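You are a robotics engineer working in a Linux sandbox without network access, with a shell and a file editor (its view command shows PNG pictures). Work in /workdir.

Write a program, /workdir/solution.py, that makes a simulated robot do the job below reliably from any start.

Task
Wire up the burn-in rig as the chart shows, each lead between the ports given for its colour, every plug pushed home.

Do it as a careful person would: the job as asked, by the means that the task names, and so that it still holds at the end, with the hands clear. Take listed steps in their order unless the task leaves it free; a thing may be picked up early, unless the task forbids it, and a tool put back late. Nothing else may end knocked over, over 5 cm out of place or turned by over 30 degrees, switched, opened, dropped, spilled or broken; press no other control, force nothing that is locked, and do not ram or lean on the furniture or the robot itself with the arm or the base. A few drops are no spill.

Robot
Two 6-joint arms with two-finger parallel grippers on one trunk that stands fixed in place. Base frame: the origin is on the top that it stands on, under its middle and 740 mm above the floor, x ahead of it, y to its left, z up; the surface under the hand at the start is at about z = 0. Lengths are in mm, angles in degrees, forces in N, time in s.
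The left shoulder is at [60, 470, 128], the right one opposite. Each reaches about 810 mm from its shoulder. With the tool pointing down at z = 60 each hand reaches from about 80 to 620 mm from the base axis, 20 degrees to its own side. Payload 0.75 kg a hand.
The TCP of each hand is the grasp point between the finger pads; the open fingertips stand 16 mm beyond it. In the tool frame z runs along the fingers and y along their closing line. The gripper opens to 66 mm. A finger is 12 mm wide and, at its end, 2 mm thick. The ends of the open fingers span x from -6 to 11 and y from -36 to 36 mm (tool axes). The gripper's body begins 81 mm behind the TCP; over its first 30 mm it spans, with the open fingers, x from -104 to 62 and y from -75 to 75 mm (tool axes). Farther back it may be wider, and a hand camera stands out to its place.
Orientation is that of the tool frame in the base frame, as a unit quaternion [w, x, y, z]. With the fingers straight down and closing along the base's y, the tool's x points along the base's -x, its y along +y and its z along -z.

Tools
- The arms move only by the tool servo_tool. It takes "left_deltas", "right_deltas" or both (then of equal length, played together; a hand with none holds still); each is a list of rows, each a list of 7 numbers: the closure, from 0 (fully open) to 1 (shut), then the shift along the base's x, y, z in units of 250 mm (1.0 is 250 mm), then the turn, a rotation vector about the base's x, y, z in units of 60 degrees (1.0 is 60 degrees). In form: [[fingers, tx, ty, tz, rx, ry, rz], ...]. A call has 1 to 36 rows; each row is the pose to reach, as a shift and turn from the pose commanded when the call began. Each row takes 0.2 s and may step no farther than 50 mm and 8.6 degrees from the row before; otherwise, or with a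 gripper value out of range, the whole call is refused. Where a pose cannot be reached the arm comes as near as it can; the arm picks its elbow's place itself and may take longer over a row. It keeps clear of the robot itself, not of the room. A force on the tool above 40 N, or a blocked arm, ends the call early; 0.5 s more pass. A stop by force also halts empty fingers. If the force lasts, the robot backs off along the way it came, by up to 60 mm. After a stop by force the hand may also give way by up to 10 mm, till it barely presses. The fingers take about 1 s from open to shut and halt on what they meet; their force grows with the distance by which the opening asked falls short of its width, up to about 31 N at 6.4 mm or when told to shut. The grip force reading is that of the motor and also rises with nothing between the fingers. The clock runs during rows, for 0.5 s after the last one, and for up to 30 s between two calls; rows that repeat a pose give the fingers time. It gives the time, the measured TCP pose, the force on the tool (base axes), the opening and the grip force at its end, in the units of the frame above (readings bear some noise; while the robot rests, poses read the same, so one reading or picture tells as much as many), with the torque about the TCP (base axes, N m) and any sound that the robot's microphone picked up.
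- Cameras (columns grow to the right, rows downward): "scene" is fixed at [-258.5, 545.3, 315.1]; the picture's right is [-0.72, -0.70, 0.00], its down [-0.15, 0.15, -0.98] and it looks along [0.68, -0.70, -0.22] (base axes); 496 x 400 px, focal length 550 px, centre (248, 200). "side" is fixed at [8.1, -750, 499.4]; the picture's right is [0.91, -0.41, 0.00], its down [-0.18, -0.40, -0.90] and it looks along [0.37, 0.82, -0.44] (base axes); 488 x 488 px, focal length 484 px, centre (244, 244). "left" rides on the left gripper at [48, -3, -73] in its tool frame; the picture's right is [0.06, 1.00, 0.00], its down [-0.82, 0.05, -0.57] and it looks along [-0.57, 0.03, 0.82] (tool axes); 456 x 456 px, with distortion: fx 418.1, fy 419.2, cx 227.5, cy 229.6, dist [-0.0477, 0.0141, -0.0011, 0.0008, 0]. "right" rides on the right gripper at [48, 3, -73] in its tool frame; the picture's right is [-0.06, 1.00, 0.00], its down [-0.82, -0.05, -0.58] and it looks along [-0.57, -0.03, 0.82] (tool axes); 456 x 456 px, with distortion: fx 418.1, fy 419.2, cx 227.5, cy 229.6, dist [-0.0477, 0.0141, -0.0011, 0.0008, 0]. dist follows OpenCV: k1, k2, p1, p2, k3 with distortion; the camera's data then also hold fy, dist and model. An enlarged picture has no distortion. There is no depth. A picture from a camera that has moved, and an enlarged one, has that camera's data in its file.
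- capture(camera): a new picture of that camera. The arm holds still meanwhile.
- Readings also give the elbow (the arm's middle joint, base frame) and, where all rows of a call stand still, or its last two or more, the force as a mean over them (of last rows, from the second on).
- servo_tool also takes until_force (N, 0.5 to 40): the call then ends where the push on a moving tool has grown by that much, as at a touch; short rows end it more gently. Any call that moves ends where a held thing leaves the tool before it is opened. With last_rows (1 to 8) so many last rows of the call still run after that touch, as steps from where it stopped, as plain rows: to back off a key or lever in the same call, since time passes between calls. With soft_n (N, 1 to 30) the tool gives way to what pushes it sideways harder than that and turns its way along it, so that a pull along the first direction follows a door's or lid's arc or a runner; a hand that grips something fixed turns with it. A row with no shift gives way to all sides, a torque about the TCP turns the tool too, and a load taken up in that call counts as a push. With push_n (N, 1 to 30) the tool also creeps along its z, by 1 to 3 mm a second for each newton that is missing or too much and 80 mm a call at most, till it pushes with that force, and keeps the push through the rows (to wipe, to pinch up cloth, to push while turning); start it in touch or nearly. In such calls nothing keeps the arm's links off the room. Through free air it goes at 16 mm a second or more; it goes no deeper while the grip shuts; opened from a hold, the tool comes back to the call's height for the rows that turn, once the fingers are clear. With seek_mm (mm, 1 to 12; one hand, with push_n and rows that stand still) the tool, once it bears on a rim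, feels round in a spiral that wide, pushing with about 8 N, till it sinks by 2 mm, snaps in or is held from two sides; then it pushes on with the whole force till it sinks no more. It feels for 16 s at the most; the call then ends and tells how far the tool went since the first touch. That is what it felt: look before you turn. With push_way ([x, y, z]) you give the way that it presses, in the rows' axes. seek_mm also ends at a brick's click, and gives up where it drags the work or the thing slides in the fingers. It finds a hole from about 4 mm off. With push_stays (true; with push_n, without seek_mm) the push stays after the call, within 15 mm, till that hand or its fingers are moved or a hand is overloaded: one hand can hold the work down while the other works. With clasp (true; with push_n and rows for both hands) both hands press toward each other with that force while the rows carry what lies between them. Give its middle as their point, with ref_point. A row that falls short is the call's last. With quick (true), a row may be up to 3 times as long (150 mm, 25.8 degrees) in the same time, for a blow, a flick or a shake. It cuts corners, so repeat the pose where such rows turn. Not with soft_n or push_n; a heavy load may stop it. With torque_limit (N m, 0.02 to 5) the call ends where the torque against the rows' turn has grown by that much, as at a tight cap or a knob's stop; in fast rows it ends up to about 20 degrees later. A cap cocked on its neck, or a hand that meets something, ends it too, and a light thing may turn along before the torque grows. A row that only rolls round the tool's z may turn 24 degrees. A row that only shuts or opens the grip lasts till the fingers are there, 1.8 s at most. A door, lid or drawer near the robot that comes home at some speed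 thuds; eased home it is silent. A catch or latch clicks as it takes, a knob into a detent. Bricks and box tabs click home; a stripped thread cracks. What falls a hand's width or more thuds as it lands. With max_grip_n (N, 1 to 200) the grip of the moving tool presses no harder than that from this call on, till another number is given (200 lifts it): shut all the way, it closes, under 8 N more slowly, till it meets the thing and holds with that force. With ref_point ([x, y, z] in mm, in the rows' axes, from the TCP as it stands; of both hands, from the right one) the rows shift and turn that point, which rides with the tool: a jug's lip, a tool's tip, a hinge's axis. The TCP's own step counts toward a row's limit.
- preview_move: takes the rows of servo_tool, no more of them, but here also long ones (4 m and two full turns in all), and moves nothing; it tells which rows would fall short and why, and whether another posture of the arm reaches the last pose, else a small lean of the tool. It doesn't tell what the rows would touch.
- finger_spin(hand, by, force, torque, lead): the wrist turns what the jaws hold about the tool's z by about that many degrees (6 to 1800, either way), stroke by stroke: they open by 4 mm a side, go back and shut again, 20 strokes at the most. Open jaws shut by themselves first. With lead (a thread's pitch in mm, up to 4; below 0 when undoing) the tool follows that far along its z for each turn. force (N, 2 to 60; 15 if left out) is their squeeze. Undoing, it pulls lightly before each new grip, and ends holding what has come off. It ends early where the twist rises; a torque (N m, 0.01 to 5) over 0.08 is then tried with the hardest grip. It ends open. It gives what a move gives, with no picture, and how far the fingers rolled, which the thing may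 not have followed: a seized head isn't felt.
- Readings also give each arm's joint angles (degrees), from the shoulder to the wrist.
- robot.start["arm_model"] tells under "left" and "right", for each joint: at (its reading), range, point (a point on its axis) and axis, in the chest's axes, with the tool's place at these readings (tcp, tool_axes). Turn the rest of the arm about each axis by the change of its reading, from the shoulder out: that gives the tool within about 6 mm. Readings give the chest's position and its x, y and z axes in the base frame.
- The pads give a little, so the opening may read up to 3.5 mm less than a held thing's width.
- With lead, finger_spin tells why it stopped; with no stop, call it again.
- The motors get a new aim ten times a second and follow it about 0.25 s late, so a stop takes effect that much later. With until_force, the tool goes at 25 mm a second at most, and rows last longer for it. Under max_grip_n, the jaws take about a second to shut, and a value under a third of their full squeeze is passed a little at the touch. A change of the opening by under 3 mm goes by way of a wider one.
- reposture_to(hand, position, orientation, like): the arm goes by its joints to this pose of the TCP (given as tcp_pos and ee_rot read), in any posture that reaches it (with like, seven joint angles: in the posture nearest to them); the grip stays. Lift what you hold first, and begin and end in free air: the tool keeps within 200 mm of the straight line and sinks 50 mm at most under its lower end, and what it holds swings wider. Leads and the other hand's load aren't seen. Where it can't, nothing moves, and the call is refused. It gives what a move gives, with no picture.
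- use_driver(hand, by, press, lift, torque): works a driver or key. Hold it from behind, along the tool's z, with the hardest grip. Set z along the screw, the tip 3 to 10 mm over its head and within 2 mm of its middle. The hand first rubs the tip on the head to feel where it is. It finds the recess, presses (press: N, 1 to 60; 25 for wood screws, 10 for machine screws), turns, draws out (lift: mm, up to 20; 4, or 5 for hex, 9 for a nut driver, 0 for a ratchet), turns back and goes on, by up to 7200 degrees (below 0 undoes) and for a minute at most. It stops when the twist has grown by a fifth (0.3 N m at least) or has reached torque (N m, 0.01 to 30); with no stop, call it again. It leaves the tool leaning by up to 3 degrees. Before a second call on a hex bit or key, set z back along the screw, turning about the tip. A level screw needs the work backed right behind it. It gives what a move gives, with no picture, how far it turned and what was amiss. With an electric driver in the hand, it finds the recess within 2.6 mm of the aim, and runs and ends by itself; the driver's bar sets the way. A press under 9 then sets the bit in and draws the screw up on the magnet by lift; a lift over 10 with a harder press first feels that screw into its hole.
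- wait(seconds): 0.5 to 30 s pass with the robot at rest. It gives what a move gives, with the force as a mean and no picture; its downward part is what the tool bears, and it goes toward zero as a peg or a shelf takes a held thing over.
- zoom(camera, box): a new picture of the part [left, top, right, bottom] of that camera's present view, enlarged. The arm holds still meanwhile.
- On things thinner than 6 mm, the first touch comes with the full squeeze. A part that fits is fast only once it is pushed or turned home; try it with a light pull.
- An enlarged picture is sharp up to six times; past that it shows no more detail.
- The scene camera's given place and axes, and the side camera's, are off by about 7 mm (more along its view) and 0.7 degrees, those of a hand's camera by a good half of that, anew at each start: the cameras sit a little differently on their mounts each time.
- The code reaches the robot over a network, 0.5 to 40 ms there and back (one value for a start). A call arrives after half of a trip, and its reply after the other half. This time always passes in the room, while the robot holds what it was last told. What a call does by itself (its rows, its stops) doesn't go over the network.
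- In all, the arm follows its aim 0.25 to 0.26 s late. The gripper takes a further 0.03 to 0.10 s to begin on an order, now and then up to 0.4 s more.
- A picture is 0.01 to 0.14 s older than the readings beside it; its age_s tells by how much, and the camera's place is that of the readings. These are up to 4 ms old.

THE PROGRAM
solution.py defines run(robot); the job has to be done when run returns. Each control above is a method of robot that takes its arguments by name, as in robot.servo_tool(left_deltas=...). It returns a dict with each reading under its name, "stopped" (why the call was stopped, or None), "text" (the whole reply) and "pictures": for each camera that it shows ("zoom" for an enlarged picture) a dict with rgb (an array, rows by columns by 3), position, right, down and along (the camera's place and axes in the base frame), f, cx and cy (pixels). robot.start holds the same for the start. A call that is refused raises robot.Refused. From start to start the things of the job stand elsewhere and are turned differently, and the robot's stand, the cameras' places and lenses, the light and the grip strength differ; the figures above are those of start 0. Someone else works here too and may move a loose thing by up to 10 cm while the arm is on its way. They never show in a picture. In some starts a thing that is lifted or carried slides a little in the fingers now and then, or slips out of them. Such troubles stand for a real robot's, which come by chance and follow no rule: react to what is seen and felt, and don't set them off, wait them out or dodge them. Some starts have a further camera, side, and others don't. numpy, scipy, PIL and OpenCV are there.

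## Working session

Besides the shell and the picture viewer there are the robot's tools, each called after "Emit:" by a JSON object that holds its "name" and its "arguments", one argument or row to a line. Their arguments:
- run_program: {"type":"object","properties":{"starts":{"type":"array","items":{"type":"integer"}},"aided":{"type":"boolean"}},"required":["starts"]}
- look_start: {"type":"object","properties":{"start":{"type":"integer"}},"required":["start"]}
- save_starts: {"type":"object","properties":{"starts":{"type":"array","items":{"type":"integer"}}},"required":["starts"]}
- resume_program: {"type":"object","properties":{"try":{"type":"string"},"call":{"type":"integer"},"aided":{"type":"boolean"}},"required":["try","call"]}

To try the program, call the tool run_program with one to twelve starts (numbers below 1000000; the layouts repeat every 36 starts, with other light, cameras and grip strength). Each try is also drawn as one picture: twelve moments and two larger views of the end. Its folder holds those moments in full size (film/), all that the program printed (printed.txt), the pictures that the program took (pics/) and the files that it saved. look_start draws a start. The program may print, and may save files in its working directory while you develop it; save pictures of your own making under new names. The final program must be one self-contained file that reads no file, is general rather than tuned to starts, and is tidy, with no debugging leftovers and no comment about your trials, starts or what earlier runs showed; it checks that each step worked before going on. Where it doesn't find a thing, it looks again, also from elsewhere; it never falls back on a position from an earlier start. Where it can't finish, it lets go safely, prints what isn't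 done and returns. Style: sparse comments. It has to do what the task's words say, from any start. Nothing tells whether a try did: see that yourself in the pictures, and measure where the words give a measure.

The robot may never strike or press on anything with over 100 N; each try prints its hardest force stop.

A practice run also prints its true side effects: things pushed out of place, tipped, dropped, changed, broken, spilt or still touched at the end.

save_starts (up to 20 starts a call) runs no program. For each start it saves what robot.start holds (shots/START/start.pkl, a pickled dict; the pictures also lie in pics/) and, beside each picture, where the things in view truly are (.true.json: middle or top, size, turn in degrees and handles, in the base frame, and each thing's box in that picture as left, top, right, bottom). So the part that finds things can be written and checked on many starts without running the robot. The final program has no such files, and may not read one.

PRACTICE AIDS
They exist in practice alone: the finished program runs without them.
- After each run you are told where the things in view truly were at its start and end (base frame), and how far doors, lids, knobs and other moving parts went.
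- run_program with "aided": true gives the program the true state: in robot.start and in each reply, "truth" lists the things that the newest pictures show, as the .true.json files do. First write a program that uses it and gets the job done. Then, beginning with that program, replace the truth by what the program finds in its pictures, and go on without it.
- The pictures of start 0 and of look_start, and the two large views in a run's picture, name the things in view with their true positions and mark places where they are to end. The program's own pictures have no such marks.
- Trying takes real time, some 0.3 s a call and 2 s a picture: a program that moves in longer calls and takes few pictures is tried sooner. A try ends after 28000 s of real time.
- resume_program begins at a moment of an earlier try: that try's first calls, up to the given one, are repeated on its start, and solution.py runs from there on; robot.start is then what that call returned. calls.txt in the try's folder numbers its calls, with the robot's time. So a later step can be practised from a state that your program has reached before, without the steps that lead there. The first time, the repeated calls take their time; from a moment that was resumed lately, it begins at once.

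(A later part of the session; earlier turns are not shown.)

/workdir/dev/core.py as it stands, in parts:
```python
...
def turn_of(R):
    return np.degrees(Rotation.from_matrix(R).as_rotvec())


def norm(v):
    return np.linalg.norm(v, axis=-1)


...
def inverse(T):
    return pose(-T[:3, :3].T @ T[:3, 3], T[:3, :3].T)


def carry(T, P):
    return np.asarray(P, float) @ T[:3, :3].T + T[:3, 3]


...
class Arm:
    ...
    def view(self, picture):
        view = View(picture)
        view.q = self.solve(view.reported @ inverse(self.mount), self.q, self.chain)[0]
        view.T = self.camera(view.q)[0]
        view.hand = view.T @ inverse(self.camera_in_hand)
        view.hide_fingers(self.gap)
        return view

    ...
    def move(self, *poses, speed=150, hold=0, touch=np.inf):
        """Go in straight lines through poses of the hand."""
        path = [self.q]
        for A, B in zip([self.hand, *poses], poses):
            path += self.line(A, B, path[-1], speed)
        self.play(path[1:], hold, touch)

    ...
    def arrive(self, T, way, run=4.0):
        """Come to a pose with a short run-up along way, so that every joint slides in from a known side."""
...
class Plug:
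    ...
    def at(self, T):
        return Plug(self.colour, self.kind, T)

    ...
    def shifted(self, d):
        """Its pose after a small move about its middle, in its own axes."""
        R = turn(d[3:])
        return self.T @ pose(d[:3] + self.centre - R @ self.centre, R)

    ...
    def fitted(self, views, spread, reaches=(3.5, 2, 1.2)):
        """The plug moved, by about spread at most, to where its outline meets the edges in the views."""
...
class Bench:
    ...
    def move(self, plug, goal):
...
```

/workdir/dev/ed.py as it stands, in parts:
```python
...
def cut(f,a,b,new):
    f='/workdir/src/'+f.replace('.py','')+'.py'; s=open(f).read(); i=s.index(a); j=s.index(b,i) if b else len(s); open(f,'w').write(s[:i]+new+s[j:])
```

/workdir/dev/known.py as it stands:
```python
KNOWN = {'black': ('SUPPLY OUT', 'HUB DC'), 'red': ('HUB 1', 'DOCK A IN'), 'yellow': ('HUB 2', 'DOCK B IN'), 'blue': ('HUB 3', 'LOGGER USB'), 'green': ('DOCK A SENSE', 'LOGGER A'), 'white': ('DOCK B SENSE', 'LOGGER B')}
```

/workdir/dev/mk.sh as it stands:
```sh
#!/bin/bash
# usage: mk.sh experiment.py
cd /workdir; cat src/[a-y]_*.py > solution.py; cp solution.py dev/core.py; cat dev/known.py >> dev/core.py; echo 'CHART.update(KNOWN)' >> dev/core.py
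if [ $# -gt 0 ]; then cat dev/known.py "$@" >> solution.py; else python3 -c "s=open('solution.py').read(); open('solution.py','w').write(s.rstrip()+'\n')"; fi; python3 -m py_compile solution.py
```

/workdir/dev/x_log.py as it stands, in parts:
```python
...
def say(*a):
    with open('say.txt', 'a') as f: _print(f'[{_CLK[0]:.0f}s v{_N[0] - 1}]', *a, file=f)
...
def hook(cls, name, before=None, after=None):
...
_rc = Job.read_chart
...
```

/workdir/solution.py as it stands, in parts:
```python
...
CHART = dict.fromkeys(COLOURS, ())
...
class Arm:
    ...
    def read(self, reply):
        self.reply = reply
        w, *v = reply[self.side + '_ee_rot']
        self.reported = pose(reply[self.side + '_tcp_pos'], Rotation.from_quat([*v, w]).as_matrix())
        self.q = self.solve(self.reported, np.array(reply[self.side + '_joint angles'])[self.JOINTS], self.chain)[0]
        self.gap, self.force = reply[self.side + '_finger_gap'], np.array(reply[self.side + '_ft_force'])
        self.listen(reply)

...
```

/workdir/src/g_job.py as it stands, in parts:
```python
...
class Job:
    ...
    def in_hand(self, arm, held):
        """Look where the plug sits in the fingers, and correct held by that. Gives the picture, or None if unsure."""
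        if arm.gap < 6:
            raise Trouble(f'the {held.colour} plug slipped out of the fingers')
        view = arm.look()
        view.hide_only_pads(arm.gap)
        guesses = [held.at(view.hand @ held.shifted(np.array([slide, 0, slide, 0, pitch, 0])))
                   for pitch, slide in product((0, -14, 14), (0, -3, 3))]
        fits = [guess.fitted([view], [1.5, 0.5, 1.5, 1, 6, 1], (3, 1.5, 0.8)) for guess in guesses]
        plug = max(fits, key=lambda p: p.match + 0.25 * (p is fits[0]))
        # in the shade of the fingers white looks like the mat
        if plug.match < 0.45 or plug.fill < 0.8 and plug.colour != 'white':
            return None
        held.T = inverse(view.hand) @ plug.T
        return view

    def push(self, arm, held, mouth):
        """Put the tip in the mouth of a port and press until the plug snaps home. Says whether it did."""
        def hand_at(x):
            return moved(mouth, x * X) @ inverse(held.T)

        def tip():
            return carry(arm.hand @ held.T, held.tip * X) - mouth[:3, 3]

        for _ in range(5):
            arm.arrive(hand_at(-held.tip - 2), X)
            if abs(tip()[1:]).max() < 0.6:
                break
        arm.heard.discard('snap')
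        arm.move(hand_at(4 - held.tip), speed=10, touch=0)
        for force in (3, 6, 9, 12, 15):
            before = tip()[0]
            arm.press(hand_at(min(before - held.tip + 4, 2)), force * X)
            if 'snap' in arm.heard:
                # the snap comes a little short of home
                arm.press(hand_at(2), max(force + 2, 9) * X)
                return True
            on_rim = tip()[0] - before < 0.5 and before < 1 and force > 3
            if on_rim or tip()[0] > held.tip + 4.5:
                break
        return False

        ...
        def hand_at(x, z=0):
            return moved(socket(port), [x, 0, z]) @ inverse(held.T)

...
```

```bash
cd /workdir; cat src/c_arm.py; cat dev/x_log.py; cat dev/lg.sh; cat dev/ed.py
```

```text
def finger_points(gap, depths):
    """Points along the outer edges of both fingers, in the hand's frame."""
    return np.array([[x, side * (gap / 2 + THICKENING * d), TIP_Z - d] for side in (-1, 1) for d in depths
                     for x in (TIP_FRONT - WIDENING * d, TIP_BACK + WIDENING * d)])


BULK = np.vstack([lattice((-104, -50, 0, 62), (-75, -25, 25, 75), (-81, -111)).reshape(-1, 3),
                  lattice([66], (-30, 0, 30), [-60])[0, :, 0], lattice([82], (-30, 0, 30), [-80])[0, :, 0]])


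def skyline(P):
    """How high the rig, the units on its docks and the chart behind it stand under some points."""
    x, y = P[..., 0], P[..., 1]
    return np.maximum(np.select([x > 16, x > -3], [64, RIG_TOP + 1]) * (abs(y) < 295), (x - 95) * 4)


def headroom(T, gap, margin=8):
    """How far a hand at this pose is above the bench and the rig; its body and camera keep a margin."""
    fingers, bulk = carry(T, finger_points(gap, range(0, 90, 6))), carry(T, BULK)
    plugs = 30 * (bulk[:, 0] > -50)
    return min((fingers[:, 2] - skyline(fingers)).min(), (bulk[:, 2] - np.maximum(skyline(bulk), plugs)).min() - margin)


class Arm:
    """One arm: its kinematics, its calibration against the rig, and moves that allow for joint friction."""

    JOINTS = [0, 1, 3, 4, 5, 6]
    # spread of the unknowns: base pose, camera mount, joint zeros, joint gains
    SPREAD = np.r_[300, 300, 6, 0.5, 0.5, 15, 3, 3, 3, 0.4, 0.4, 0.4, 1, 0.7, 0.7, 2, 2, 2, [0.005] * 6]
    # why the arm trails its command: offset of the commanded pose, joint friction, sag, and a rest that drifts
    LAG = np.r_[[0] * 6, 0.17, 0.97, 0.46, 0.19, 0.24, 0.26, 0.28, 0.13, 0.3, [0] * 6]
    LAG_SPREAD = np.r_[2, 2, 3, 1.2, 1, 0.3, 0.04, 0.15, 0.08, 0.05, 0.06, 0.05, 0.05, 0.05, 0.3, [0.05] * 6]
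    STIFFNESS = np.array([1.7, 4.5, 4.5, 2, 3, 2])

    def __init__(self, robot, side):
        self.robot, self.side, self.sign = robot, side, 1 if side == 'left' else -1
        start = robot.start
        model = start['arm_model'][side]
        chest = pose(start['chest position'], np.array(start['chest axes']).T)
        self.home = np.array(model['at'])[self.JOINTS]
        self.limits = np.array(model['range'])[self.JOINTS]
        self.points = carry(chest, model['point'])[self.JOINTS]
        axes = np.array(model['axis'])[self.JOINTS] @ chest[:3, :3].T
        self.axes = axes / norm(axes)[:, None]
        self.tool = pose(carry(chest, model['tcp']),
                         Rotation.from_matrix(chest[:3, :3] @ np.array(model['tool_axes']).T).as_matrix())
        self.opening, self.heard = GAP, set()
        self.read(start)
        self.command = moved(self.reported, 8 * Z)
        self.lag, self.lag_spread = self.LAG.copy(), np.diag(self.LAG_SPREAD ** 2)
        self.mount = inverse(self.reported) @ View(start['pictures'][side]).reported
        self.camera_in_hand = self.mount
        self.fixes, self.x = [], np.zeros(len(self.SPREAD))

    def chain(self, q):
        """The TCP's pose in the base frame and its Jacobian."""
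        T, axes, points = np.eye(4), [], []
        for axis, point, angle in zip(self.axes, self.points, q - self.home):
            axes.append(T[:3, :3] @ axis)
            points.append(carry(T, point))
            R = turn(axis * angle)
            T = T @ pose(point - R @ point, R)
        T = T @ self.tool
        return T, np.r_[np.radians(np.cross(axes, T[:3, 3] - points)).T, np.transpose(axes)]

    def camera(self, q):
        """The camera's calibrated pose, with its Jacobians for the joints and for the calibration."""
        x, q0 = self.x, q - self.home
        T, J = self.chain(q + x[12:18] + x[18:] * q0)
        B = turn(x[3:6])
        T = pose(x[:3], B) @ T
        C = T @ moved(self.mount, x[6:12])
        spin = B @ J[3:]
        J = np.r_[B @ J[:3] + np.radians(np.cross(spin.T, C[:3, 3] - T[:3, 3])).T, spin]
        base = np.eye(6)
        base[:3, 3:] = np.radians(np.cross(np.eye(3), C[:3, 3] - x[:3])).T
        return C, J, np.c_[base, np.kron(np.eye(2), T[:3, :3]), J, J * q0]

    def hand_at(self, q):
        C, J, _ = self.camera(q)
        H = C @ inverse(self.camera_in_hand)
        return H, np.r_[J[:3] + np.radians(np.cross(J[3:].T, H[:3, 3] - C[:3, 3])).T, J[3:]]

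    @property
    def base(self):
        return pose(self.x[:3], turn(self.x[3:6]))

    @property
    def hand(self):
        return self.hand_at(self.q)[0]

    def solve(self, T, q, model=None):
        """Joint angles near q for a pose, and what is left of the distance."""
        q, weight = np.array(q, float), np.array([1, 1, 1, 4, 4, 4.0])
        for _ in range(30):
            now, J = (model or self.hand_at)(q)
            miss, J = between(now, T) * weight, J * weight[:, None]
            if norm(miss) < 0.005:
                break
            step = np.linalg.solve(J.T @ J + 1e-3 * np.eye(6), J.T @ miss)
            q += step * min(1, 20 / abs(step).max())
        return q, norm(miss)

    def posture(self, T, elbow=36):
        """Joint angles for a pose, or None if it is not comfortably within reach."""
        wrist = carry(inverse(self.base) @ T @ inverse(self.tool), self.points[4])
        if norm(wrist - self.points[1]) > 615 or norm(wrist[:2]) < 115 or carry(inverse(self.base), T[:3, 3])[0] < 120:
            return None
        facing = np.degrees(np.arctan2(-T[0, 1], T[1, 1]))
        q, miss = self.solve(T, [50, 15, 95, 0, 70, 50 + self.sign * facing])
        q[5] = wrap(q[5])
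        inside = (q > self.limits[:, 0] + 5).all() and (q < self.limits[:, 1] - 5).all()
        return q if miss < 0.1 and inside and elbow < q[2] < 150 and q[4] > 15 and abs(q[3]) < 100 else None

    def reaches(self, *poses):
        return all(self.posture(T) is not None for T in poses)

    def read(self, reply):
        self.reply = reply
        w, *v = reply[self.side + '_ee_rot']
        self.reported = pose(reply[self.side + '_tcp_pos'], Rotation.from_quat([*v, w]).as_matrix())
        self.q = self.solve(self.reported, np.array(reply[self.side + '_joint angles'])[self.JOINTS], self.chain)[0]
        self.gap, self.force = reply[self.side + '_finger_gap'], np.array(reply[self.side + '_ft_force'])
        self.listen(reply)

    def listen(self, reply):
        """A plug snaps as it goes home and pops as it comes out."""
        for line in reply.get('text', '').splitlines():
            self.heard |= {sound for sound in ('snap', 'pop') if line.startswith('heard') and sound in line}
        return reply

    def calibrate(self, view, information):
        spread = np.linalg.inv(information) + np.diag([0.2, 0.2, 0.2, 0.05, 0.05, 0.05]) ** 2
        if not self.fixes:
            base = view.T @ inverse(view.reported)
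            self.x[:6] = between(np.eye(4), base)
        self.fixes.append((view.q, view.T, np.linalg.cholesky(np.linalg.inv(spread)).T))
        for _ in range(4 if len(self.fixes) < 6 else 1):
            H, g = np.diag(self.SPREAD ** -2), -self.x / self.SPREAD ** 2
            for q, T, W in self.fixes[-80:]:
                C, _, G = self.camera(q)
                A, r = W @ G, W @ between(C, T)
                weight = 1 / (1 + r @ r / 60) if len(self.fixes) > 8 else 1
                H, g = H + weight * A.T @ A, g + weight * A.T @ r
            self.x = self.x + np.linalg.solve(H, g)

    def view(self, picture):
        view = View(picture)
        view.q = self.solve(view.reported @ inverse(self.mount), self.q, self.chain)[0]
        view.T = self.camera(view.q)[0]
        view.hand = view.T @ inverse(self.camera_in_hand)
        view.hide_fingers(self.gap)
        return view

    def look(self, picture=None):
        """A picture from the hand's camera, which also refines the calibration where it shows the rig."""
        view = self.view(picture or self.listen(self.robot.capture(camera=self.side))['pictures'][self.side])
        if self.fixes:
            view.marks, information = locate(view, (30, 5, 3) if len(self.fixes) < 5 else (6, 3))
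        else:
            view.marks, information = search_rig(view)
        if len(view.marks) >= 5:
            self.calibrate(view, information)
        view.T = self.camera(view.q)[0]
        view.hand = view.T @ inverse(self.camera_in_hand)
        return view

    def vantage(self, place, distance, lean, yaw):
        """The pose of the hand whose camera sees a place from this direction, or None if it cannot go there."""
        R = attitude(lean - 27, yaw)
        T = pose(place - distance * attitude(lean, yaw)[:, 2] - R @ self.camera_in_hand[:3, 3], R)
        return T if headroom(T, GAP) > 30 and self.reaches(T) else None

    def find_fingers(self, views):
        """Place the camera on the hand by the open fingertips in its pictures."""
        pixels = finger_corners(views)
        tips = np.array([[x, y, TIP_Z] for y in (-GAP / 2, GAP / 2) for x in (TIP_FRONT, TIP_BACK)])
        guess = moved(self.mount, np.r_[0, 0, 0, self.x[9:12]])
        fit = least_squares(lambda d: np.r_[(views[0].px(tips, moved(guess, d)) - pixels).ravel() / 0.5,
                                            d / [6, 6, 6, 0.3, 0.3, 0.3]], np.zeros(6))
        if abs(fit.fun).max() > 4:
            return False
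        self.camera_in_hand = moved(guess, fit.x)
        return True

    def send(self, poses):
        """Command poses one after the other, in steps that the servo allows."""
        rows = []
        for A, B in zip([self.command, *poses], poses):
            d = between(A, B)
            n = 1 + int(max(norm(d[:3]) / 49, norm(d[3:]) / 8.2))
            rows += [between(self.command, moved(A, d * k / n)) for k in range(1, n + 1)]
        rows = np.array(rows[:36])
        deltas = np.insert(rows / [250, 250, 250, 60, 60, 60], 0, max(1 - self.opening / GAP, 0), axis=1)
        self.read(self.robot.servo_tool(**{self.side + '_deltas': deltas.tolist()}))
        self.command = moved(self.command, rows[-1])
        if self.reply['stopped']:
            self.command = self.aim(self.q, np.zeros(6))
            self.lag_spread[:6, :6] += np.diag([10, 10, 10, 2, 2, 2]) ** 2

    def lag_terms(self, q, way):
        T, J = self.chain(q)
        lever = np.degrees(J[2] - 100 * np.radians(np.cross(J[3:].T, T[:3, 2])[:, 2])) / 100
        return np.c_[-np.linalg.pinv(J) @ block_diag(np.eye(3), T[:3, :3]), np.diag(way),
                     np.diag(lever)[:, [1, 2, 4]], np.eye(6)]

    def aim(self, q, way):
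        """The pose to command for the joints to come to rest at q, sliding in the given ways."""
        return self.chain(q + self.lag_terms(q, way) @ self.lag)[0]

    def short_of(self, q):
        return norm((self.hand_at(q)[0] - self.hand)[:3, 3])

    def follow(self, path, hold, touch):
        """Run through joint angles, and learn from where the arm ends up unless a miss of touch mm means contact."""
        steps = np.diff([self.q, *path], axis=0)
        ways = np.tanh(steps / 0.03)
        aims = [self.aim(q, way) for q, way in zip(path, ways)]
        self.send(aims + aims[-1:] * hold)
        if self.reply['stopped'] or self.short_of(path[-1]) >= touch:
            return
        P, H, miss = self.lag_spread, self.lag_terms(path[-1], ways[-1]), path[-1] - self.q
        kept = np.r_[[1] * 15, [np.exp(-0.05 - abs(steps.sum(0)).max() / 20)] * 6]
        P = P * np.outer(kept, kept) + np.diag((1 - kept ** 2) * 0.12 ** 2)
        miss, self.lag = miss + H @ (self.lag * (1 - kept)), self.lag * kept
        noise = 0.1 + min(0.15, 0.05 * abs(steps[-1]).max()) + self.LAG[6:12] * np.exp(-abs(steps[-2:].sum(0)) / 0.08)
        S = H @ P @ H.T + np.diag(noise ** 2)
        if miss @ np.linalg.solve(S, miss) > 60:
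            P[:6, :6] += np.diag([10, 10, 10, 2, 2, 2]) ** 2
            S = H @ P @ H.T + np.diag(noise ** 2)
        gain = np.linalg.solve(S, H @ P).T
        self.lag, self.lag_spread = self.lag + gain @ miss, P - gain @ H @ P
        self.command = pose(self.command[:3, 3] + self.lag[:3], self.command[:3, :3] @ turn(self.lag[3:6]))
        self.lag[:6] = 0

    def line(self, A, B, q, speed):
        d = between(A, B)
        n = int(np.ceil(max(norm(d[:3]) / (0.2 * speed), norm(d[3:]) / 6, 0.5)))
        path = []
        for k in range(1, n + 1):
            q, miss = self.solve(moved(A, d * k / n), q)
            if miss > 0.5:
                raise Trouble('out of reach')
            path.append(q)
        return path

    def play(self, path, hold=0, touch=np.inf):
        for k in range(0, len(path), 30):
            self.follow(np.array(path[k:k + 30]), hold if k + 30 >= len(path) else 0, touch)
            if self.reply['stopped']:
                raise Trouble(f'the {self.side} arm was stopped: {self.reply["stopped"]}')
        if self.short_of(path[-1]) > 30:
            raise Trouble(f'the {self.side} arm fell short')

    def move(self, *poses, speed=150, hold=0, touch=np.inf):
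        """Go in straight lines through poses of the hand."""
        path = [self.q]
        for A, B in zip([self.hand, *poses], poses):
            path += self.line(A, B, path[-1], speed)
        self.play(path[1:], hold, touch)

    def travel(self, T, speed=190, above=45):
        """Go to a pose by the joints, well above the bench and the rig on the way."""
        goal = self.posture(T, elbow=25)
        if goal is None:
            raise Trouble('out of reach')
        shares = np.linspace(0, 1, 25)
        path = self.q + (goal - self.q) * shares[:, None]
        poses = [self.hand_at(q)[0] for q in path]
        room = np.array([headroom(P, max(self.gap, self.opening), -20) for P in poses])
        wanted = np.minimum(above, np.minimum(room[0] + 150 * shares, room[-1] + 150 * (1 - shares)))
        lifts = (np.maximum(wanted - room, 0)[:, None] - 200 * abs(shares - shares[:, None])).max(0)
        path = [self.q, *(self.solve(moved(P, Z * up), q)[0] for P, q, up in zip(poses, path, lifts)), goal]
        poses = [self.hand_at(q)[0] for q in path]
        steps = np.array([between(A, B) for A, B in zip(poses, poses[1:])])
        times = np.r_[0, np.cumsum(np.max([norm(steps[:, :3]) / (0.2 * speed), norm(steps[:, 3:]) / 6,
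                                           abs(np.diff(path, axis=0)).max(1) / 12], 0) + 1e-6)]
        ticks = np.cumsum([0.5, *[1] * int(times[-1]), 0.5, 0.2])
        ticks *= times[-1] / ticks[-1]
        self.play(np.transpose([np.interp(ticks, times, q) for q in np.transpose(path)]), hold=1)

    def arrive(self, T, way, run=4.0):
        """Come to a pose with a short run-up along way, so that every joint slides in from a known side."""
        q = self.solve(T, self.q)[0]
        d = q - self.solve(moved(T, -run * way), q)[0]
        d = np.sign(d) * np.maximum(abs(d), [0.2, 0.35, 0.35, 0.4, 0.4, 0.4])
        lead_in = self.line(self.hand, self.hand_at(q - 1.15 * d)[0], self.q, 50)
        self.play([*lead_in, *(q - d * np.array([1.15, 0.55, 0.2, 0])[:, None])])
        return between(self.hand, T)

    def press(self, T, force):
        """Aim at a pose and lean on whatever is in the way with a further force."""
        q = self.solve(T, self.q)[0]
        give = np.degrees(self.hand_at(q)[1][:3]).T @ force / 1000 / self.STIFFNESS
        way = np.tanh((q - self.solve(moved(T, -unit(force)), q)[0]) / 0.03)
        goal = between(self.command, self.aim(q + give, way))
        self.send([moved(self.command, goal * share) for share in (0.35, 0.7, 1, 1)])

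    def grip(self, opening):
        self.opening = opening
        self.send([self.command])


import pickle, time, traceback
np.set_printoptions(linewidth=200, suppress=True, precision=1)
_N = [0]; _T0 = time.time(); _CLK = [0]; _JOB = []
def keep(tag, view=None, **kw):
    if view is not None:
        kw.update({k: view.__dict__[k] for k in ('size', 'f', 'c', 'dist', 'T', 'hand', 'q', 'reported')}, rgb=view.rgb.astype(np.uint8))
    with open('log.pkl', 'ab') as f: pickle.dump(dict(tag=tag, **kw), f)
def say(*a):
    with open('say.txt', 'a') as f: _print(f'[{_CLK[0]:.0f}s v{_N[0] - 1}]', *a, file=f)
_print = print
def print(*a):
    _print(*a); say('!!', *a)
    if isinstance(a[-1], Exception) and not isinstance(a[-1], Trouble): say(traceback.format_exc())
def show(p): return f"{p.colour} {p.kind} {p.middle.round(1).tolist()} y{p.yaw:.0f} r{np.degrees(np.arctan2(p.T[2,1],p.T[2,2])):.0f} p{np.degrees(np.arcsin(p.T[2,0])):.0f} m{p.match:.2f} f{p.fill:.2f}"
def brief(p): return f"{p.colour[:3]}{p.kind[-1]}({p.middle[0]:.0f},{p.middle[1]:.0f},{p.yaw:.0f}{',EDGE' * bool(p.on_edge)}{f',m{p.score:.2f}' * bool(p.score < .65)})"
def gshow(g): return g and f"tilt {g.tilt} yaw {g.yaw:.0f} low {g.low:.1f} gap {g.gap:.1f} run {g.run} back {g.back} cost {g.cost:.1f} harm {g.harm:.1f}{' BOOT' * (not g.firm)}"
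def dump(ps): return [(p.colour, p.kind, p.T) for p in ps]
def hook(cls, name, before=None, after=None):
    f = getattr(cls, name)
    def g(self, *a, **k):
        if before: before(self, *a, **k)
        try: r = f(self, *a, **k)
        except Unseen:
            if name in ('inspect', 'confirm'): say('!! unseen in', name)
            raise
        if after: after(self, r, *a, **k)
        return r
    setattr(cls, name, g)
def _look(self, v, *a, **k):
    v.n = _N[0]; keep('view', v, n=_N[0], gap=self.gap, side=self.side, seated=dump(_JOB[0].bench.seated.values())); _N[0] += 1
hook(Job, '__init__', after=lambda s, r, *a: _JOB.append(s))
hook(Arm, 'look', after=_look)
def _sent(self, r, *a, **k):
    _CLK[0] = self.reply['clock']; self.force = np.array(self.reply[self.side + '_ft_force'])
    extra = [t for t in self.reply['text'].split('\n') if t and not t.startswith(('left', 'right', 'chest', 'clock', 'truth'))]
    if extra or self.reply['stopped']: say('  text', self.reply['stopped'], extra)
    if norm(self.force) > 30: say('  force', self.force)
    if time.time() - _T0 > 5400: raise SystemExit('too long')
hook(Arm, 'send', after=_sent)
hook(Arm, 'find_fingers', after=lambda s, r, *a: r or say('!! fingers', r))
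hook(Arm, 'grip', after=lambda s, r, gap, **k: gap > 16 or say('  grip', round(gap, 1), s.gap, s.reply[s.side + '_grip_force'], 'low', carry(s.hand, [TIP_BACK, 0, TIP_Z])[2].round(1)))
_H = [None, None]
hook(Arm, 'press', after=lambda s, r, T, F: say('  press', norm(F), _H[0] and between(socket(_H[1]), s.hand @ _H[0].T), s.force))
def _arms(s): keep('arms', arms=[{k: v for k, v in a.__dict__.items() if k not in ('robot', 'reply')} for a in s.arms])
hook(Job, 'begin', after=lambda s, r: (say('begin', s.arms[0].x[:3]), _arms(s)))
def _surv(s, r, *a):
    say('survey', *map(brief, s.bench.loose), *(['!! missing', s.bench.missing()] if s.bench.missing() else []))
    say('  under', *[f'{a[:3]}<{b[:3]}:{n:.0f}/{c}' for (a, b), (n, c) in s.bench.under.items() if c and (s.bench.open_ports(a) or s.bench.open_ports(b))])
    keep('survey', n=_N[0] - 1, views=[v.n for v in r], loose=dump(s.bench.loose), seated=dict(zip(s.bench.seated, dump(s.bench.seated.values()))), courses=s.bench.courses, under=s.bench.under, tries=s.tries)
hook(Job, 'survey', after=_surv)
hook(Clutter, '__init__', after=lambda s, r, views, *a: setattr(s, 'views', views))
def _inspected(s, r, arm, plug):
    plug, c = r
    say('  seen', arm.side, show(plug))
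    keep('clutter', n=_N[0] - 1, views=[v.n for v in c.views], points=c.points, colours=c.colours, plugs=dump(c.plugs), target=c.plugs.index(plug))
hook(Job, 'inspect', after=_inspected)
hook(Job, 'confirm')
hook(Job, 'plan', after=lambda s, r: say('PLAN', brief(r[0]), r[1], {id(None): '', id(s.PARKS): 'park', id(s.RELAYS): 'relay'}[id(r[2])], f'outlook {min(s.bench.layout().outlook.values()):.1f} real {time.time() - _T0:.0f}'))
hook(Job, 'straddle', before=lambda s, arm, plug, g: say('  pick', gshow(g)))
hook(Job, 'descend', after=lambda s, r, arm, T, *a: say('  down' if r else '  !! blocked', T[:3, 3], between(T, arm.hand), arm.force))
def _inh0(s, arm, held): _H[0] = held; held.was = held.T
def _inh(s, r, arm, held):
    d = between(np.eye(4), inverse(held.was) @ held.T)
    say('  in hand', d, '!! unsure' * (r is None), '!! slid' * bool(norm(d[:3]) > 3))
    keep('inhand', n=_N[0] - 1, colour=held.colour, kind=held.kind, before=held.was, after=held.T)
hook(Job, 'in_hand', before=_inh0, after=_inh)
def _pin(s, arm, held, port): _H[:] = held, port
hook(Job, 'push', after=lambda s, r, *a: r or say('  !! push failed'))
hook(Job, 'plug_in', before=_pin, after=lambda s, r, arm, held, port: say('  SEATED' if r else '  !! NOT SEATED', port, len(s.bench.seated) + r))
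hook(Bench, 'move', after=lambda s, r, plug, goal: goal.port or say('  LAY', brief(goal)))
hook(Job, 'nudge', before=lambda s, arm, plug, *a: say('  NUDGE'))
hook(Job, 'check', before=lambda s, p: say('check', len(p)), after=lambda s, r, *a: say('checked', r))
def _cp(s, arm, port, views): _H[0] = None; keep('check', n=_N[0] - 1, port=port, views=[v.n for v in views])
hook(Job, 'check_port', before=_cp, after=lambda s, r, arm, port, v: r or say('  !! port', port, 'kept' if port in s.bench.seated else 'EMPTY'))
hook(Job, 'press_in', before=lambda s, arm, port, p, v: say('  PRESS', port, p.T[0, 3].round(1), show(p)))
_ce = chart_entries
def chart_entries(view):
    E = list(_ce(view))
    say('chart', *[f'{c[:3]}:{list(PORTS)[s.argmax()]}:{s.max():.2f}/{s.max() - np.sort(s)[-2]:.2f}' + ' !! WRONG' * (list(PORTS)[s.argmax()] not in KNOWN[c]) for c, s in E]); keep('chart', n=view.n)
    return E
_rc = Job.read_chart
def _read(s):
    try: _rc(s)
    except Trouble as t: say('!!', t)
    say('CHART ok' if CHART == KNOWN else f'!! CHART {CHART}'); CHART.update(KNOWN)
Job.read_chart = _read
_run = run
def run(robot):
    try: _run(robot)
    except SystemExit: say('!! too long')
    except BaseException:
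        say('!!', traceback.format_exc()); raise
    say('END real', round(time.time() - _T0))
#!/bin/bash
# lg.sh RUN from to
awk -v a=${2:-0} -v b=${3:-99999} '{t=substr($1,2)+0} t>=a && t<=b' /workdir/runs/$1/say.txt | sed "s/, 'stops so far[^']*'//; s/(the readings are.*//; s/; the commanded pose.*//" | grep -v "press\|in hand \[[^!]*$\|text None \['stops\|text None \['heard: snap'\]\|  down \|  port [^!]*$" | cut -c1-200 | uniq -f2
def sub(f,a,b):
    f='/workdir/src/'+f.replace('.py','')+'.py'; s=open(f).read(); assert s.count(a)==1,(f,s.count(a),a); open(f,'w').write(s.replace(a,b))
def cut(f,a,b,new):
    f='/workdir/src/'+f.replace('.py','')+'.py'; s=open(f).read(); i=s.index(a); j=s.index(b,i) if b else len(s); open(f,'w').write(s[:i]+new+s[j:])
```

```bash
cd /workdir; cat src/a_head.py; cat dev/s14.py
```

```text
"""Wire up the burn-in rig.

All places are in the rig's frame: x into its front face, y to the left, z up from the bench, in mm and degrees.
Each arm calibrates itself against the rig's ports and lettering.
"""
from contextlib import suppress
from copy import copy
from functools import cached_property, lru_cache
from itertools import combinations, permutations, product

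import cv2
import numpy as np
from scipy import ndimage
from scipy.linalg import block_diag
from scipy.optimize import least_squares
from scipy.sparse import coo_matrix
from scipy.sparse.csgraph import connected_components, dijkstra
from scipy.spatial import KDTree
from scipy.spatial.transform import Rotation

# how the chart prints each lead's colour, against white paper
INKS = {'black': (0.1, 0.1, 0.1), 'red': (0.85, 0.2, 0.2), 'yellow': (1, 0.8, 0.2), 'blue': (0.2, 0.4, 0.85),
        'green': (0.25, 0.6, 0.3), 'white': (1, 1, 1)}
COLOURS = list(INKS)
# the two ports of each lead, filled in when the chart is read
CHART = dict.fromkeys(COLOURS, ())
# port: kind, y, and the width, y and z of its label
PORTS = {
    'SUPPLY OUT': ('dc', 252.9, 14.3, 253.0, 38.0),
    'HUB DC': ('dc', 194.0, 9.2, 193.9, 38.07),
    'HUB 1': ('usb-a', 152.0, 2.8, 152.45, 38.0),
    'HUB 2': ('usb-a', 110.0, 3.9, 110.15, 38.13),
    'HUB 3': ('usb-a', 68.0, 3.9, 68.15, 37.97),
    'DOCK A IN': ('usb-c', 16.0, 6.9, 15.9, 38.03),
    'DOCK A SENSE': ('jack', -26.1, 22.6, -26.3, 38.04),
    'DOCK B IN': ('usb-c', -76.2, 6.9, -76.3, 38.03),
    'DOCK B SENSE': ('jack', -118.3, 22.6, -118.5, 38.04),
    'LOGGER USB': ('usb-c', -171.4, 14.0, -171.5, 38.1),
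    'LOGGER A': ('jack', -213.5, 5.0, -213.55, 37.92),
    'LOGGER B': ('jack', -255.55, 4.2, -255.6, 38.0),
}
PORT_Z, RIG_TOP, CARRY_Z = 24.0, 46.1, 65.0
HOLES = {'dc': (6.3, 6.3), 'usb-a': (13.0, 5.3), 'usb-c': (9.4, 3.7), 'jack': (4.4, 4.4)}
# plug: length, width, height and corner radius of its body, length of its metal tip
PLUGS = {'dc': (28, 12, 11, 3.8, 10), 'usb-a': (30, 17, 10, 2.1, 9), 'usb-c': (26, 13, 9, 2.25, 6.5),
         'jack': (27, 11, 10, 3.5, 14)}
# length of the boot behind a plug; radius and length of a cable
BOOT, CABLE, LEAD = 12.0, 1.75, 370.0
# box: grey of its case, grey of its print
SHADES = {'SUPPLY': (30, 140), 'HUB': (90, 15), 'DOCK A': (135, 15), 'DOCK B': (135, 15), 'LOGGER': (40, 140)}
# lettering on the lids: box, text, x, y, width, height
LIDS = [
    ('SUPPLY', 'SUPPLY', 10.3, 252.35, 46.5, 8.3), ('SUPPLY', '12V 3A', 26.3, 252.95, 22, 5),
    ('HUB', 'HUB', 10.3, 130.85, 25.5, 8.2), ('HUB', 'PELWISKET', 58.6, 130.7, 38.5, 5),
    ('DOCK A', 'DOCK', 10.35, -0.1, 35.5, 8.2), ('DOCK A', 'A', 10.55, -23.55, 7.6, 8.2),
    ('DOCK B', 'DOCK', 10.4, -92.25, 35.5, 8.2), ('DOCK B', 'B', 10.35, -115.9, 7, 8.2),
    ('LOGGER', 'LOGGER', 10.4, -213.9, 51, 8.3),
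]
X, Y, Z = np.eye(3)
# openings of the fingers: the widest, and one that holds a plug hard but cannot crush a cable
GAP, HOLD = 66.0, 2.2
# the edge of a fingertip in the hand's frame, and how fast the finger widens and thickens from there
TIP_Z, TIP_FRONT, TIP_BACK = 16.0, -1.8, 8.7
WIDENING, THICKENING = 0.19, 0.47


class Trouble(Exception):
    """A step did not work out."""


class Unseen(Trouble):
    """A plug is not to be seen where it should be."""


def turn(v):
    return cv2.Rodrigues(np.radians(np.asarray(v, float)))[0]


def turn_of(R):
    return np.degrees(Rotation.from_matrix(R).as_rotvec())


def norm(v):
    return np.linalg.norm(v, axis=-1)


def unit(v):
    return v / np.maximum(norm(v), 1e-9)[..., None]


def pose(p=(0, 0, 0), R=np.eye(3)):
    T = np.eye(4)
    T[:3, :3], T[:3, 3] = R, p
    return T


def inverse(T):
    return pose(-T[:3, :3].T @ T[:3, 3], T[:3, :3].T)


def carry(T, P):
    return np.asarray(P, float) @ T[:3, :3].T + T[:3, 3]


def moved(T, d):
    return pose(T[:3, 3] + d[:3], turn(d[3:]) @ T[:3, :3] if len(d) > 3 else T[:3, :3])


def between(A, B):
    return np.r_[B[:3, 3] - A[:3, 3], turn_of(B[:3, :3] @ A[:3, :3].T)]


def attitude(tilt, yaw=0.0):
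    """The hand pointing down, its fingers swung forward by tilt."""
    return turn(Z * yaw) @ turn(Y * (180 - tilt))


def wrap(angle):
    return (angle + 180) % 360 - 180


def peak(a, b, c):
    return 0.5 * (a - c) / np.minimum(a - 2 * b + c, -1e-9)


def ramp(x, low, high):
    return np.clip((x - low) / (high - low), 0, 1)


def lattice(*axes):
    return np.stack(np.meshgrid(*axes, indexing='ij'), -1).astype(float)


MAT = lattice(np.arange(-300, -25, 4), np.arange(-400, 270, 4), [0]).reshape(-1, 3)


def socket(port):
    return pose([0, PORTS[port][1], PORT_Z])


import pickle, numpy as np, re, glob
np.set_printoptions(linewidth=220,suppress=True,precision=1)
C,R=pickle.load(open('/tmp/inh2.pkl','rb'))
fin={}
for f in glob.glob('/workdir/runs/02[234]_*/say.txt'):
    L=open(f).read().splitlines()
    for i,l in enumerate(L):
        if '   SEATED' in l:
            m=re.search(r'v(\d+)\]   press [\d.]+ \[([^\]]*)\]',L[i-1]); fin[f.split('/')[-2],int(m[1])]=np.array(m[2].split(),float)[:3]-[.3,0,0]
def pick(f): return f[np.argmax(f[:,0]-abs(f[:,[2,4,5]])@[.02,.05,.015])]
for k,c in enumerate(C):
    E=np.array([pick(f[k])[2:5]-(u-fin[r,n]) for r,n,_,f,u in R if (r,n) in fin])
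    print(c,E.mean(0).round(2).tolist(),E.std(0).round(2).tolist(),(abs(E[:,0])>2.5).sum(),(abs(E[:,2])>2).sum(),'unsure',sum(pick(f[k])[0]<.45 or pick(f[k])[1]<.8 and c!='white' for r,n,c,f,u in R))
for r,n,c,f,u in R:
    P=np.array([pick(g) for g in f])
    if abs(P[:,2:5]-u).max()>1.5: print(r[-8:],n,c,*[p[[2,4]] for p in P],P[4,:2].round(2).tolist(),'used',u[::2],'true',(u-fin[r,n])[::2] if (r,n) in fin else None)
```

```bash
cd /workdir; cat dev/s13.py; sed -n 1,110p src/d_plug.py
```

```text
from r7 import *
import re
CFG=[((1.5,1.5,6),(3,3)),((1.5,1,6),(4,1)),((2,1,6),(4,0)),((2,1,3),(4,0)),((1.5,1,3),(4,0)),((1.5,1.5,6),(4,0)),((3,1.5,4),(4,0))]
def one(d):
    run=d.split('/')[-1]; A=load(run); L={e['n']:e for e in A if e['tag']=='view'}; out=[]
    for h in [e for e in A if e['tag']=='inhand']:
        v=opened(L[h['n']]); v.hide_only_pads(L[h['n']]['gap']); held=Plug(h['colour'],h['kind'],h['before'])
        fits=[]
        for (sx,sz,sp),(x,z) in CFG:
          for pitch,s in product((0,-14,14),(0,-1,1)):
            p=held.at(v.hand @ held.shifted(np.array([s*x, 0, s*z, 0, pitch, 0]))).fitted([v], [sx, 0.5, sz, 1, sp, 1], (3, 1.5, 0.8))
            D=inverse(held.T)@inverse(v.hand)@p.T
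            fits.append((p.match,p.fill,*(carry(D,held.tip*X)-held.tip*X),turn_of(D[:3,:3])[1]))
        out.append((run,h['n'],h['colour'],np.array(fits).reshape(len(CFG),9,6),carry(inverse(held.T)@h['after'],held.tip*X)-held.tip*X))
    return out
R=sum(Pool(2).map(one,sorted(glob.glob('/workdir/runs/02[234]_*'))),[])
pickle.dump((CFG,R),open('/tmp/inh2.pkl','wb'))
class Plug:
    """A plug at pose T: origin where the metal tip leaves the body, x along the tip, y across the wide side."""

    def __init__(self, colour, kind, T):
        self.colour, self.kind, self.T = colour, kind, T
        self.length, self.width, self.height, self.radius, self.tip = PLUGS[kind]
        self.core = np.array([self.length, self.width, self.height]) / 2 - self.radius
        self.centre = -X * self.length / 2
        self.middle, self.tail = carry(T, [self.centre, -X * (self.length + BOOT)])
        self.spine = carry(T, np.linspace(0, -self.length, 4)[:, None] * X)[:, :2]
        self.yaw = np.degrees(np.arctan2(T[1, 0], T[0, 0]))
        self.on_edge = 'usb' in kind and abs(T[2, 1]) > 0.7
        self.breadth = self.height if self.on_edge else self.width
        self.match, self.fill, self.port = 0.0, 0.0, None

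    def at(self, T):
        return Plug(self.colour, self.kind, T)

    def lying(self, tail, heading):
        R = turn(Z * np.degrees(np.arctan2(heading[1], heading[0])))
        return self.at(pose([*tail, self.height / 2] + R[:, 0] * (self.length + BOOT), R))

    def shifted(self, d):
        """Its pose after a small move about its middle, in its own axes."""
        R = turn(d[3:])
        return self.T @ pose(d[:3] + self.centre - R @ self.centre, R)

    @cached_property
    def skin(self):
        """Points all over its body and boot."""
        P = lattice(np.linspace(-1, 1, 13), *[np.linspace(-1, 1, 5)] * 2).reshape(-1, 3)
        P = P[abs(P).max(1) == 1] * (self.core + self.radius)
        inner = P.clip(-self.core, self.core)
        boot = lattice(-self.length - np.arange(2, BOOT + 1, 2), (-2, 2), (-2, 2)).reshape(-1, 3)
        return carry(self.T, np.vstack([self.centre + inner + self.radius * unit(P - inner), boot]))

    def boot_radius(self, x):
        return np.interp(x + self.length, [-BOOT, 0], [2.2, 3.2])

    def clearance(self, P):
        """Distance of points in its own frame from its body and boot."""
        out = abs(P - self.centre) - self.core
        body = norm(np.maximum(out, 0)) + np.minimum(out.max(-1), 0) - self.radius
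        x = np.clip(P[..., 0], -self.length - BOOT, -self.length)
        return np.minimum(body, norm(P - x[..., None] * X) - self.boot_radius(x))

    def outline(self, eye, step):
        """Points and normals of its outline as seen from eye, all in its own frame."""
        corners = self.centre + self.core * lattice(*[(-1, 1)] * 3).reshape(8, 3)
        along = unit(self.centre - eye)
        flat = (corners - eye) / ((corners - eye) @ along)[:, None] @ np.linalg.svd([along])[2][1:].T
        a = corners[cv2.convexHull(flat.astype(np.float32), returnPoints=False).ravel()]
        b = np.roll(a, -1, 0)
        n = unit(np.cross(a - eye, b - eye))
        n *= np.sign(((a - self.centre) * n).sum(1, keepdims=True))
        points, normals = [a], [unit(n + np.roll(n, 1, 0))]
        for k, count in enumerate(np.ceil(norm(b - a) / step).astype(int)):
            points.append(a[k] + (b[k] - a[k]) * (np.arange(count)[:, None] + 0.5) / count)
            normals.append(np.tile(n[k], (count, 1)))
        normals = np.vstack(normals)
        points = np.vstack(points) + self.radius * normals
        x = np.arange(-self.length - BOOT + 1, -self.length - 1, step)[:, None]
        for side in unit(np.cross([X, -X], eye)):
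            points = np.vstack([points, x * X + self.boot_radius(x) * side])
            normals = np.vstack([normals, 0 * x + side])
        rays = (points + normals)[:, None] + unit(points - eye)[:, None] * np.arange(-21, 22, 3)[:, None]
        free = self.clearance(rays).min(1) > 0.5
        return points[free], normals[free]

    def edges(self, view, reach):
        """Outline points and normals, where the picture shows them within reach mm, and mm per pixel across."""
        P, N = self.outline(carry(inverse(self.T), view.T[:3, 3]), 1.2)
        uv = view.px(carry(self.T, P))
        n = view.px(carry(self.T, P + N)) - uv
        shown = view.shows(uv + n) & view.shows(uv - n)
        P, N, uv, n = P[shown], N[shown], uv[shown], n[shown]
        steps = np.linspace(-reach, reach, 41)
        profiles = sample(view.contrasts[self.colour], uv[:, None] + steps[:, None] * n[:, None])
        fall = -np.gradient(profiles, steps, axis=1)
        k = (fall * (1 - 0.5 * (steps / reach) ** 2)).argmax(1).clip(1, 39)
        before, top, after = (fall[np.arange(len(k)), k + i] for i in (-1, 0, 1))
        uv = uv + n * (steps[k] + peak(before, top, after).clip(-1, 1) * reach / 20)[:, None]
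        return P, N, uv, n / norm(n)[:, None] ** 2 * ramp(top, 0.08, 0.4)[:, None]

    def fitted(self, views, spread, reaches=(3.5, 2, 1.2)):
        """The plug moved, by about spread at most, to where its outline meets the edges in the views."""
        d, plug = np.zeros(6), self
        for reach in reaches:
            edges = [plug.edges(view, reach) for view in views]

            def misses(d):
                T = self.shifted(d)
                return np.concatenate([((v.px(carry(T, P)) - uv) * n).sum(1) for v, (P, _, uv, n) in zip(views, edges)])

            miss = misses(d)
            J = np.array([misses(d + e) - miss for e in np.eye(6) * 0.05]).T / 0.05
            prior = np.diag((0.5 / np.array(spread)) ** 2)
            for scale in reach * np.array([0.6, 0.4, 0.3, 0.2, 0.2, 0.2]):
                W = J.T / (1 + (miss / scale) ** 2)
                step = -np.linalg.solve(W @ J + prior, W @ miss + prior @ d)
                d, miss = d + step, miss + J @ step
            plug = self.at(self.shifted(d))
        sharp, weight = np.hstack([[norm(n) > 0, 1 + 2.5 * abs(N[:, 0])] for _, N, _, n in edges])
        plug.match = (sharp * weight) @ (abs(miss) < 0.5) / max(weight.sum(), 50)
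        plug.fill = plug.filled(views)
        return plug

    def filled(self, views):
        """How well its body and its boot show in its colour, where nothing else is in front."""
        body = self.centre + self.core * lattice(np.linspace(-1, 1, 9), *[(-1, 0, 1)] * 2).reshape(-1, 3)
```

```bash
cd /workdir; cp -r src old/src_after024; cd dev; python3 - <<'EOF'
from ed import *
cut('g_job', "        guesses = [held.at(view.hand @ held.shifted(np.array([slide, 0, slide", "        # in the shade of the fingers",
'''        expected = held.at(view.hand @ held.T)

        def merit(fit):
            slip = inverse(expected.T) @ fit.T
            x, _, z = carry(slip, held.tip * X) - held.tip * X
            return fit.match - 0.02 * abs(x) - 0.05 * abs(z) - 0.015 * abs(turn_of(slip[:3, :3])[1])

        guesses = [expected.at(expected.shifted(np.array([4 * slide, 0, slide, 0, pitch, 0])))
                   for pitch, slide in product((0, -14, 14), (0, -1, 1))]
        plug = max((guess.fitted([view], [1.5, 0.5, 1, 1, 6, 1], (3, 1.5, 0.8)) for guess in guesses), key=merit)
''')
cut('g_job', "        for _ in range(5):\n            arm.arrive(hand_at(-held.tip - 2), X)", "        for force in (3, 6, 9, 12, 15):",
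'''        arm.heard.discard('snap')
        for slack in np.linspace(0.6, 1.4, 9):
            arm.arrive(hand_at(-held.tip - 2), X)
            if abs(tip()[1:]).max() < slack:
                arm.move(hand_at(4 - held.tip), speed=10, touch=0)
                if norm(tip()[1:]) < 1.9 or tip()[0] > 3.2:
                    break
        else:
            return False
''')
EOF
cd /workdir; awk 'length>120' src/*.py; grep -n "def in_hand" -A 52 src/g_job.py
```

```text
297:    def in_hand(self, arm, held):
298-        """Look where the plug sits in the fingers, and correct held by that. Gives the picture, or None if unsure."""
299-        if arm.gap < 6:
300-            raise Trouble(f'the {held.colour} plug slipped out of the fingers')
301-        view = arm.look()
302-        view.hide_only_pads(arm.gap)
303-        expected = held.at(view.hand @ held.T)
304-
305-        def merit(fit):
306-            slip = inverse(expected.T) @ fit.T
307-            x, _, z = carry(slip, held.tip * X) - held.tip * X
308-            return fit.match - 0.02 * abs(x) - 0.05 * abs(z) - 0.015 * abs(turn_of(slip[:3, :3])[1])
309-
310-        guesses = [expected.at(expected.shifted(np.array([4 * slide, 0, slide, 0, pitch, 0])))
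311-                   for pitch, slide in product((0, -14, 14), (0, -1, 1))]
312-        plug = max((guess.fitted([view], [1.5, 0.5, 1, 1, 6, 1], (3, 1.5, 0.8)) for guess in guesses), key=merit)
313-        # in the shade of the fingers white looks like the mat
314-        if plug.match < 0.45 or plug.fill < 0.8 and plug.colour != 'white':
315-            return None
316-        held.T = inverse(view.hand) @ plug.T
317-        return view
318-
319-    def push(self, arm, held, mouth):
320-        """Put the tip in the mouth of a port and press until the plug snaps home. Says whether it did."""
321-        def hand_at(x):
322-            return moved(mouth, x * X) @ inverse(held.T)
323-
324-        def tip():
325-            return carry(arm.hand @ held.T, held.tip * X) - mouth[:3, 3]
326-
327-        arm.heard.discard('snap')
328-        for slack in np.linspace(0.6, 1.4, 9):
329-            arm.arrive(hand_at(-held.tip - 2), X)
330-            if abs(tip()[1:]).max() < slack:
331-                arm.move(hand_at(4 - held.tip), speed=10, touch=0)
332-                if norm(tip()[1:]) < 1.9 or tip()[0] > 3.2:
333-                    break
334-        else:
335-            return False
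336-        for force in (3, 6, 9, 12, 15):
337-            before = tip()[0]
338-            arm.press(hand_at(min(before - held.tip + 4, 2)), force * X)
339-            if 'snap' in arm.heard:
340-                # the snap comes a little short of home
341-                arm.press(hand_at(2), max(force + 2, 9) * X)
342-                return True
343-            on_rim = tip()[0] - before < 0.5 and before < 1 and force > 3
344-            if on_rim or tip()[0] > held.tip + 4.5:
345-                break
346-        return False
347-
348-    def plug_in(self, arm, held, port):
349-        """Says whether the plug is now home; if not, it is still in the hand."""
```

```bash
cd /workdir; python3 - <<'EOF'
s=open('dev/x_log.py').read()
a='''    try: _rc(s)
    except Trouble as t: say('!!', t)
    say('CHART ok' if CHART == KNOWN else f'!! CHART {CHART}'); CHART.update(KNOWN)
'''
b='''    _rc(s)
    say('CHART ok' if CHART == KNOWN else f'!! CHART {CHART}')
'''
assert a in s
s=s.replace(a,b)
s=s.replace("hook(Job, 'push', after=lambda s, r, *a: r or say('  !! push failed'))",
"_A = [0]\nhook(Arm, 'arrive', after=lambda *a: _A.append(norm(a[0].force)))\nhook(Job, 'push', before=lambda *a: _A.clear(), after=lambda s, r, *a: say('  aims', len(_A), np.array(_A), '!! push failed' * (not r)))")
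open('dev/x_log.py','w').write(s)
EOF
cat dev/known.py; dev/mk.sh dev/x_log.py; wc -l solution.py
```

```text
KNOWN = {'black': ('SUPPLY OUT', 'HUB DC'), 'red': ('HUB 1', 'DOCK A IN'), 'yellow': ('HUB 2', 'DOCK B IN'), 'blue': ('HUB 3', 'LOGGER USB'), 'green': ('DOCK A SENSE', 'LOGGER A'), 'white': ('DOCK B SENSE', 'LOGGER B')}
1982 solution.py
```

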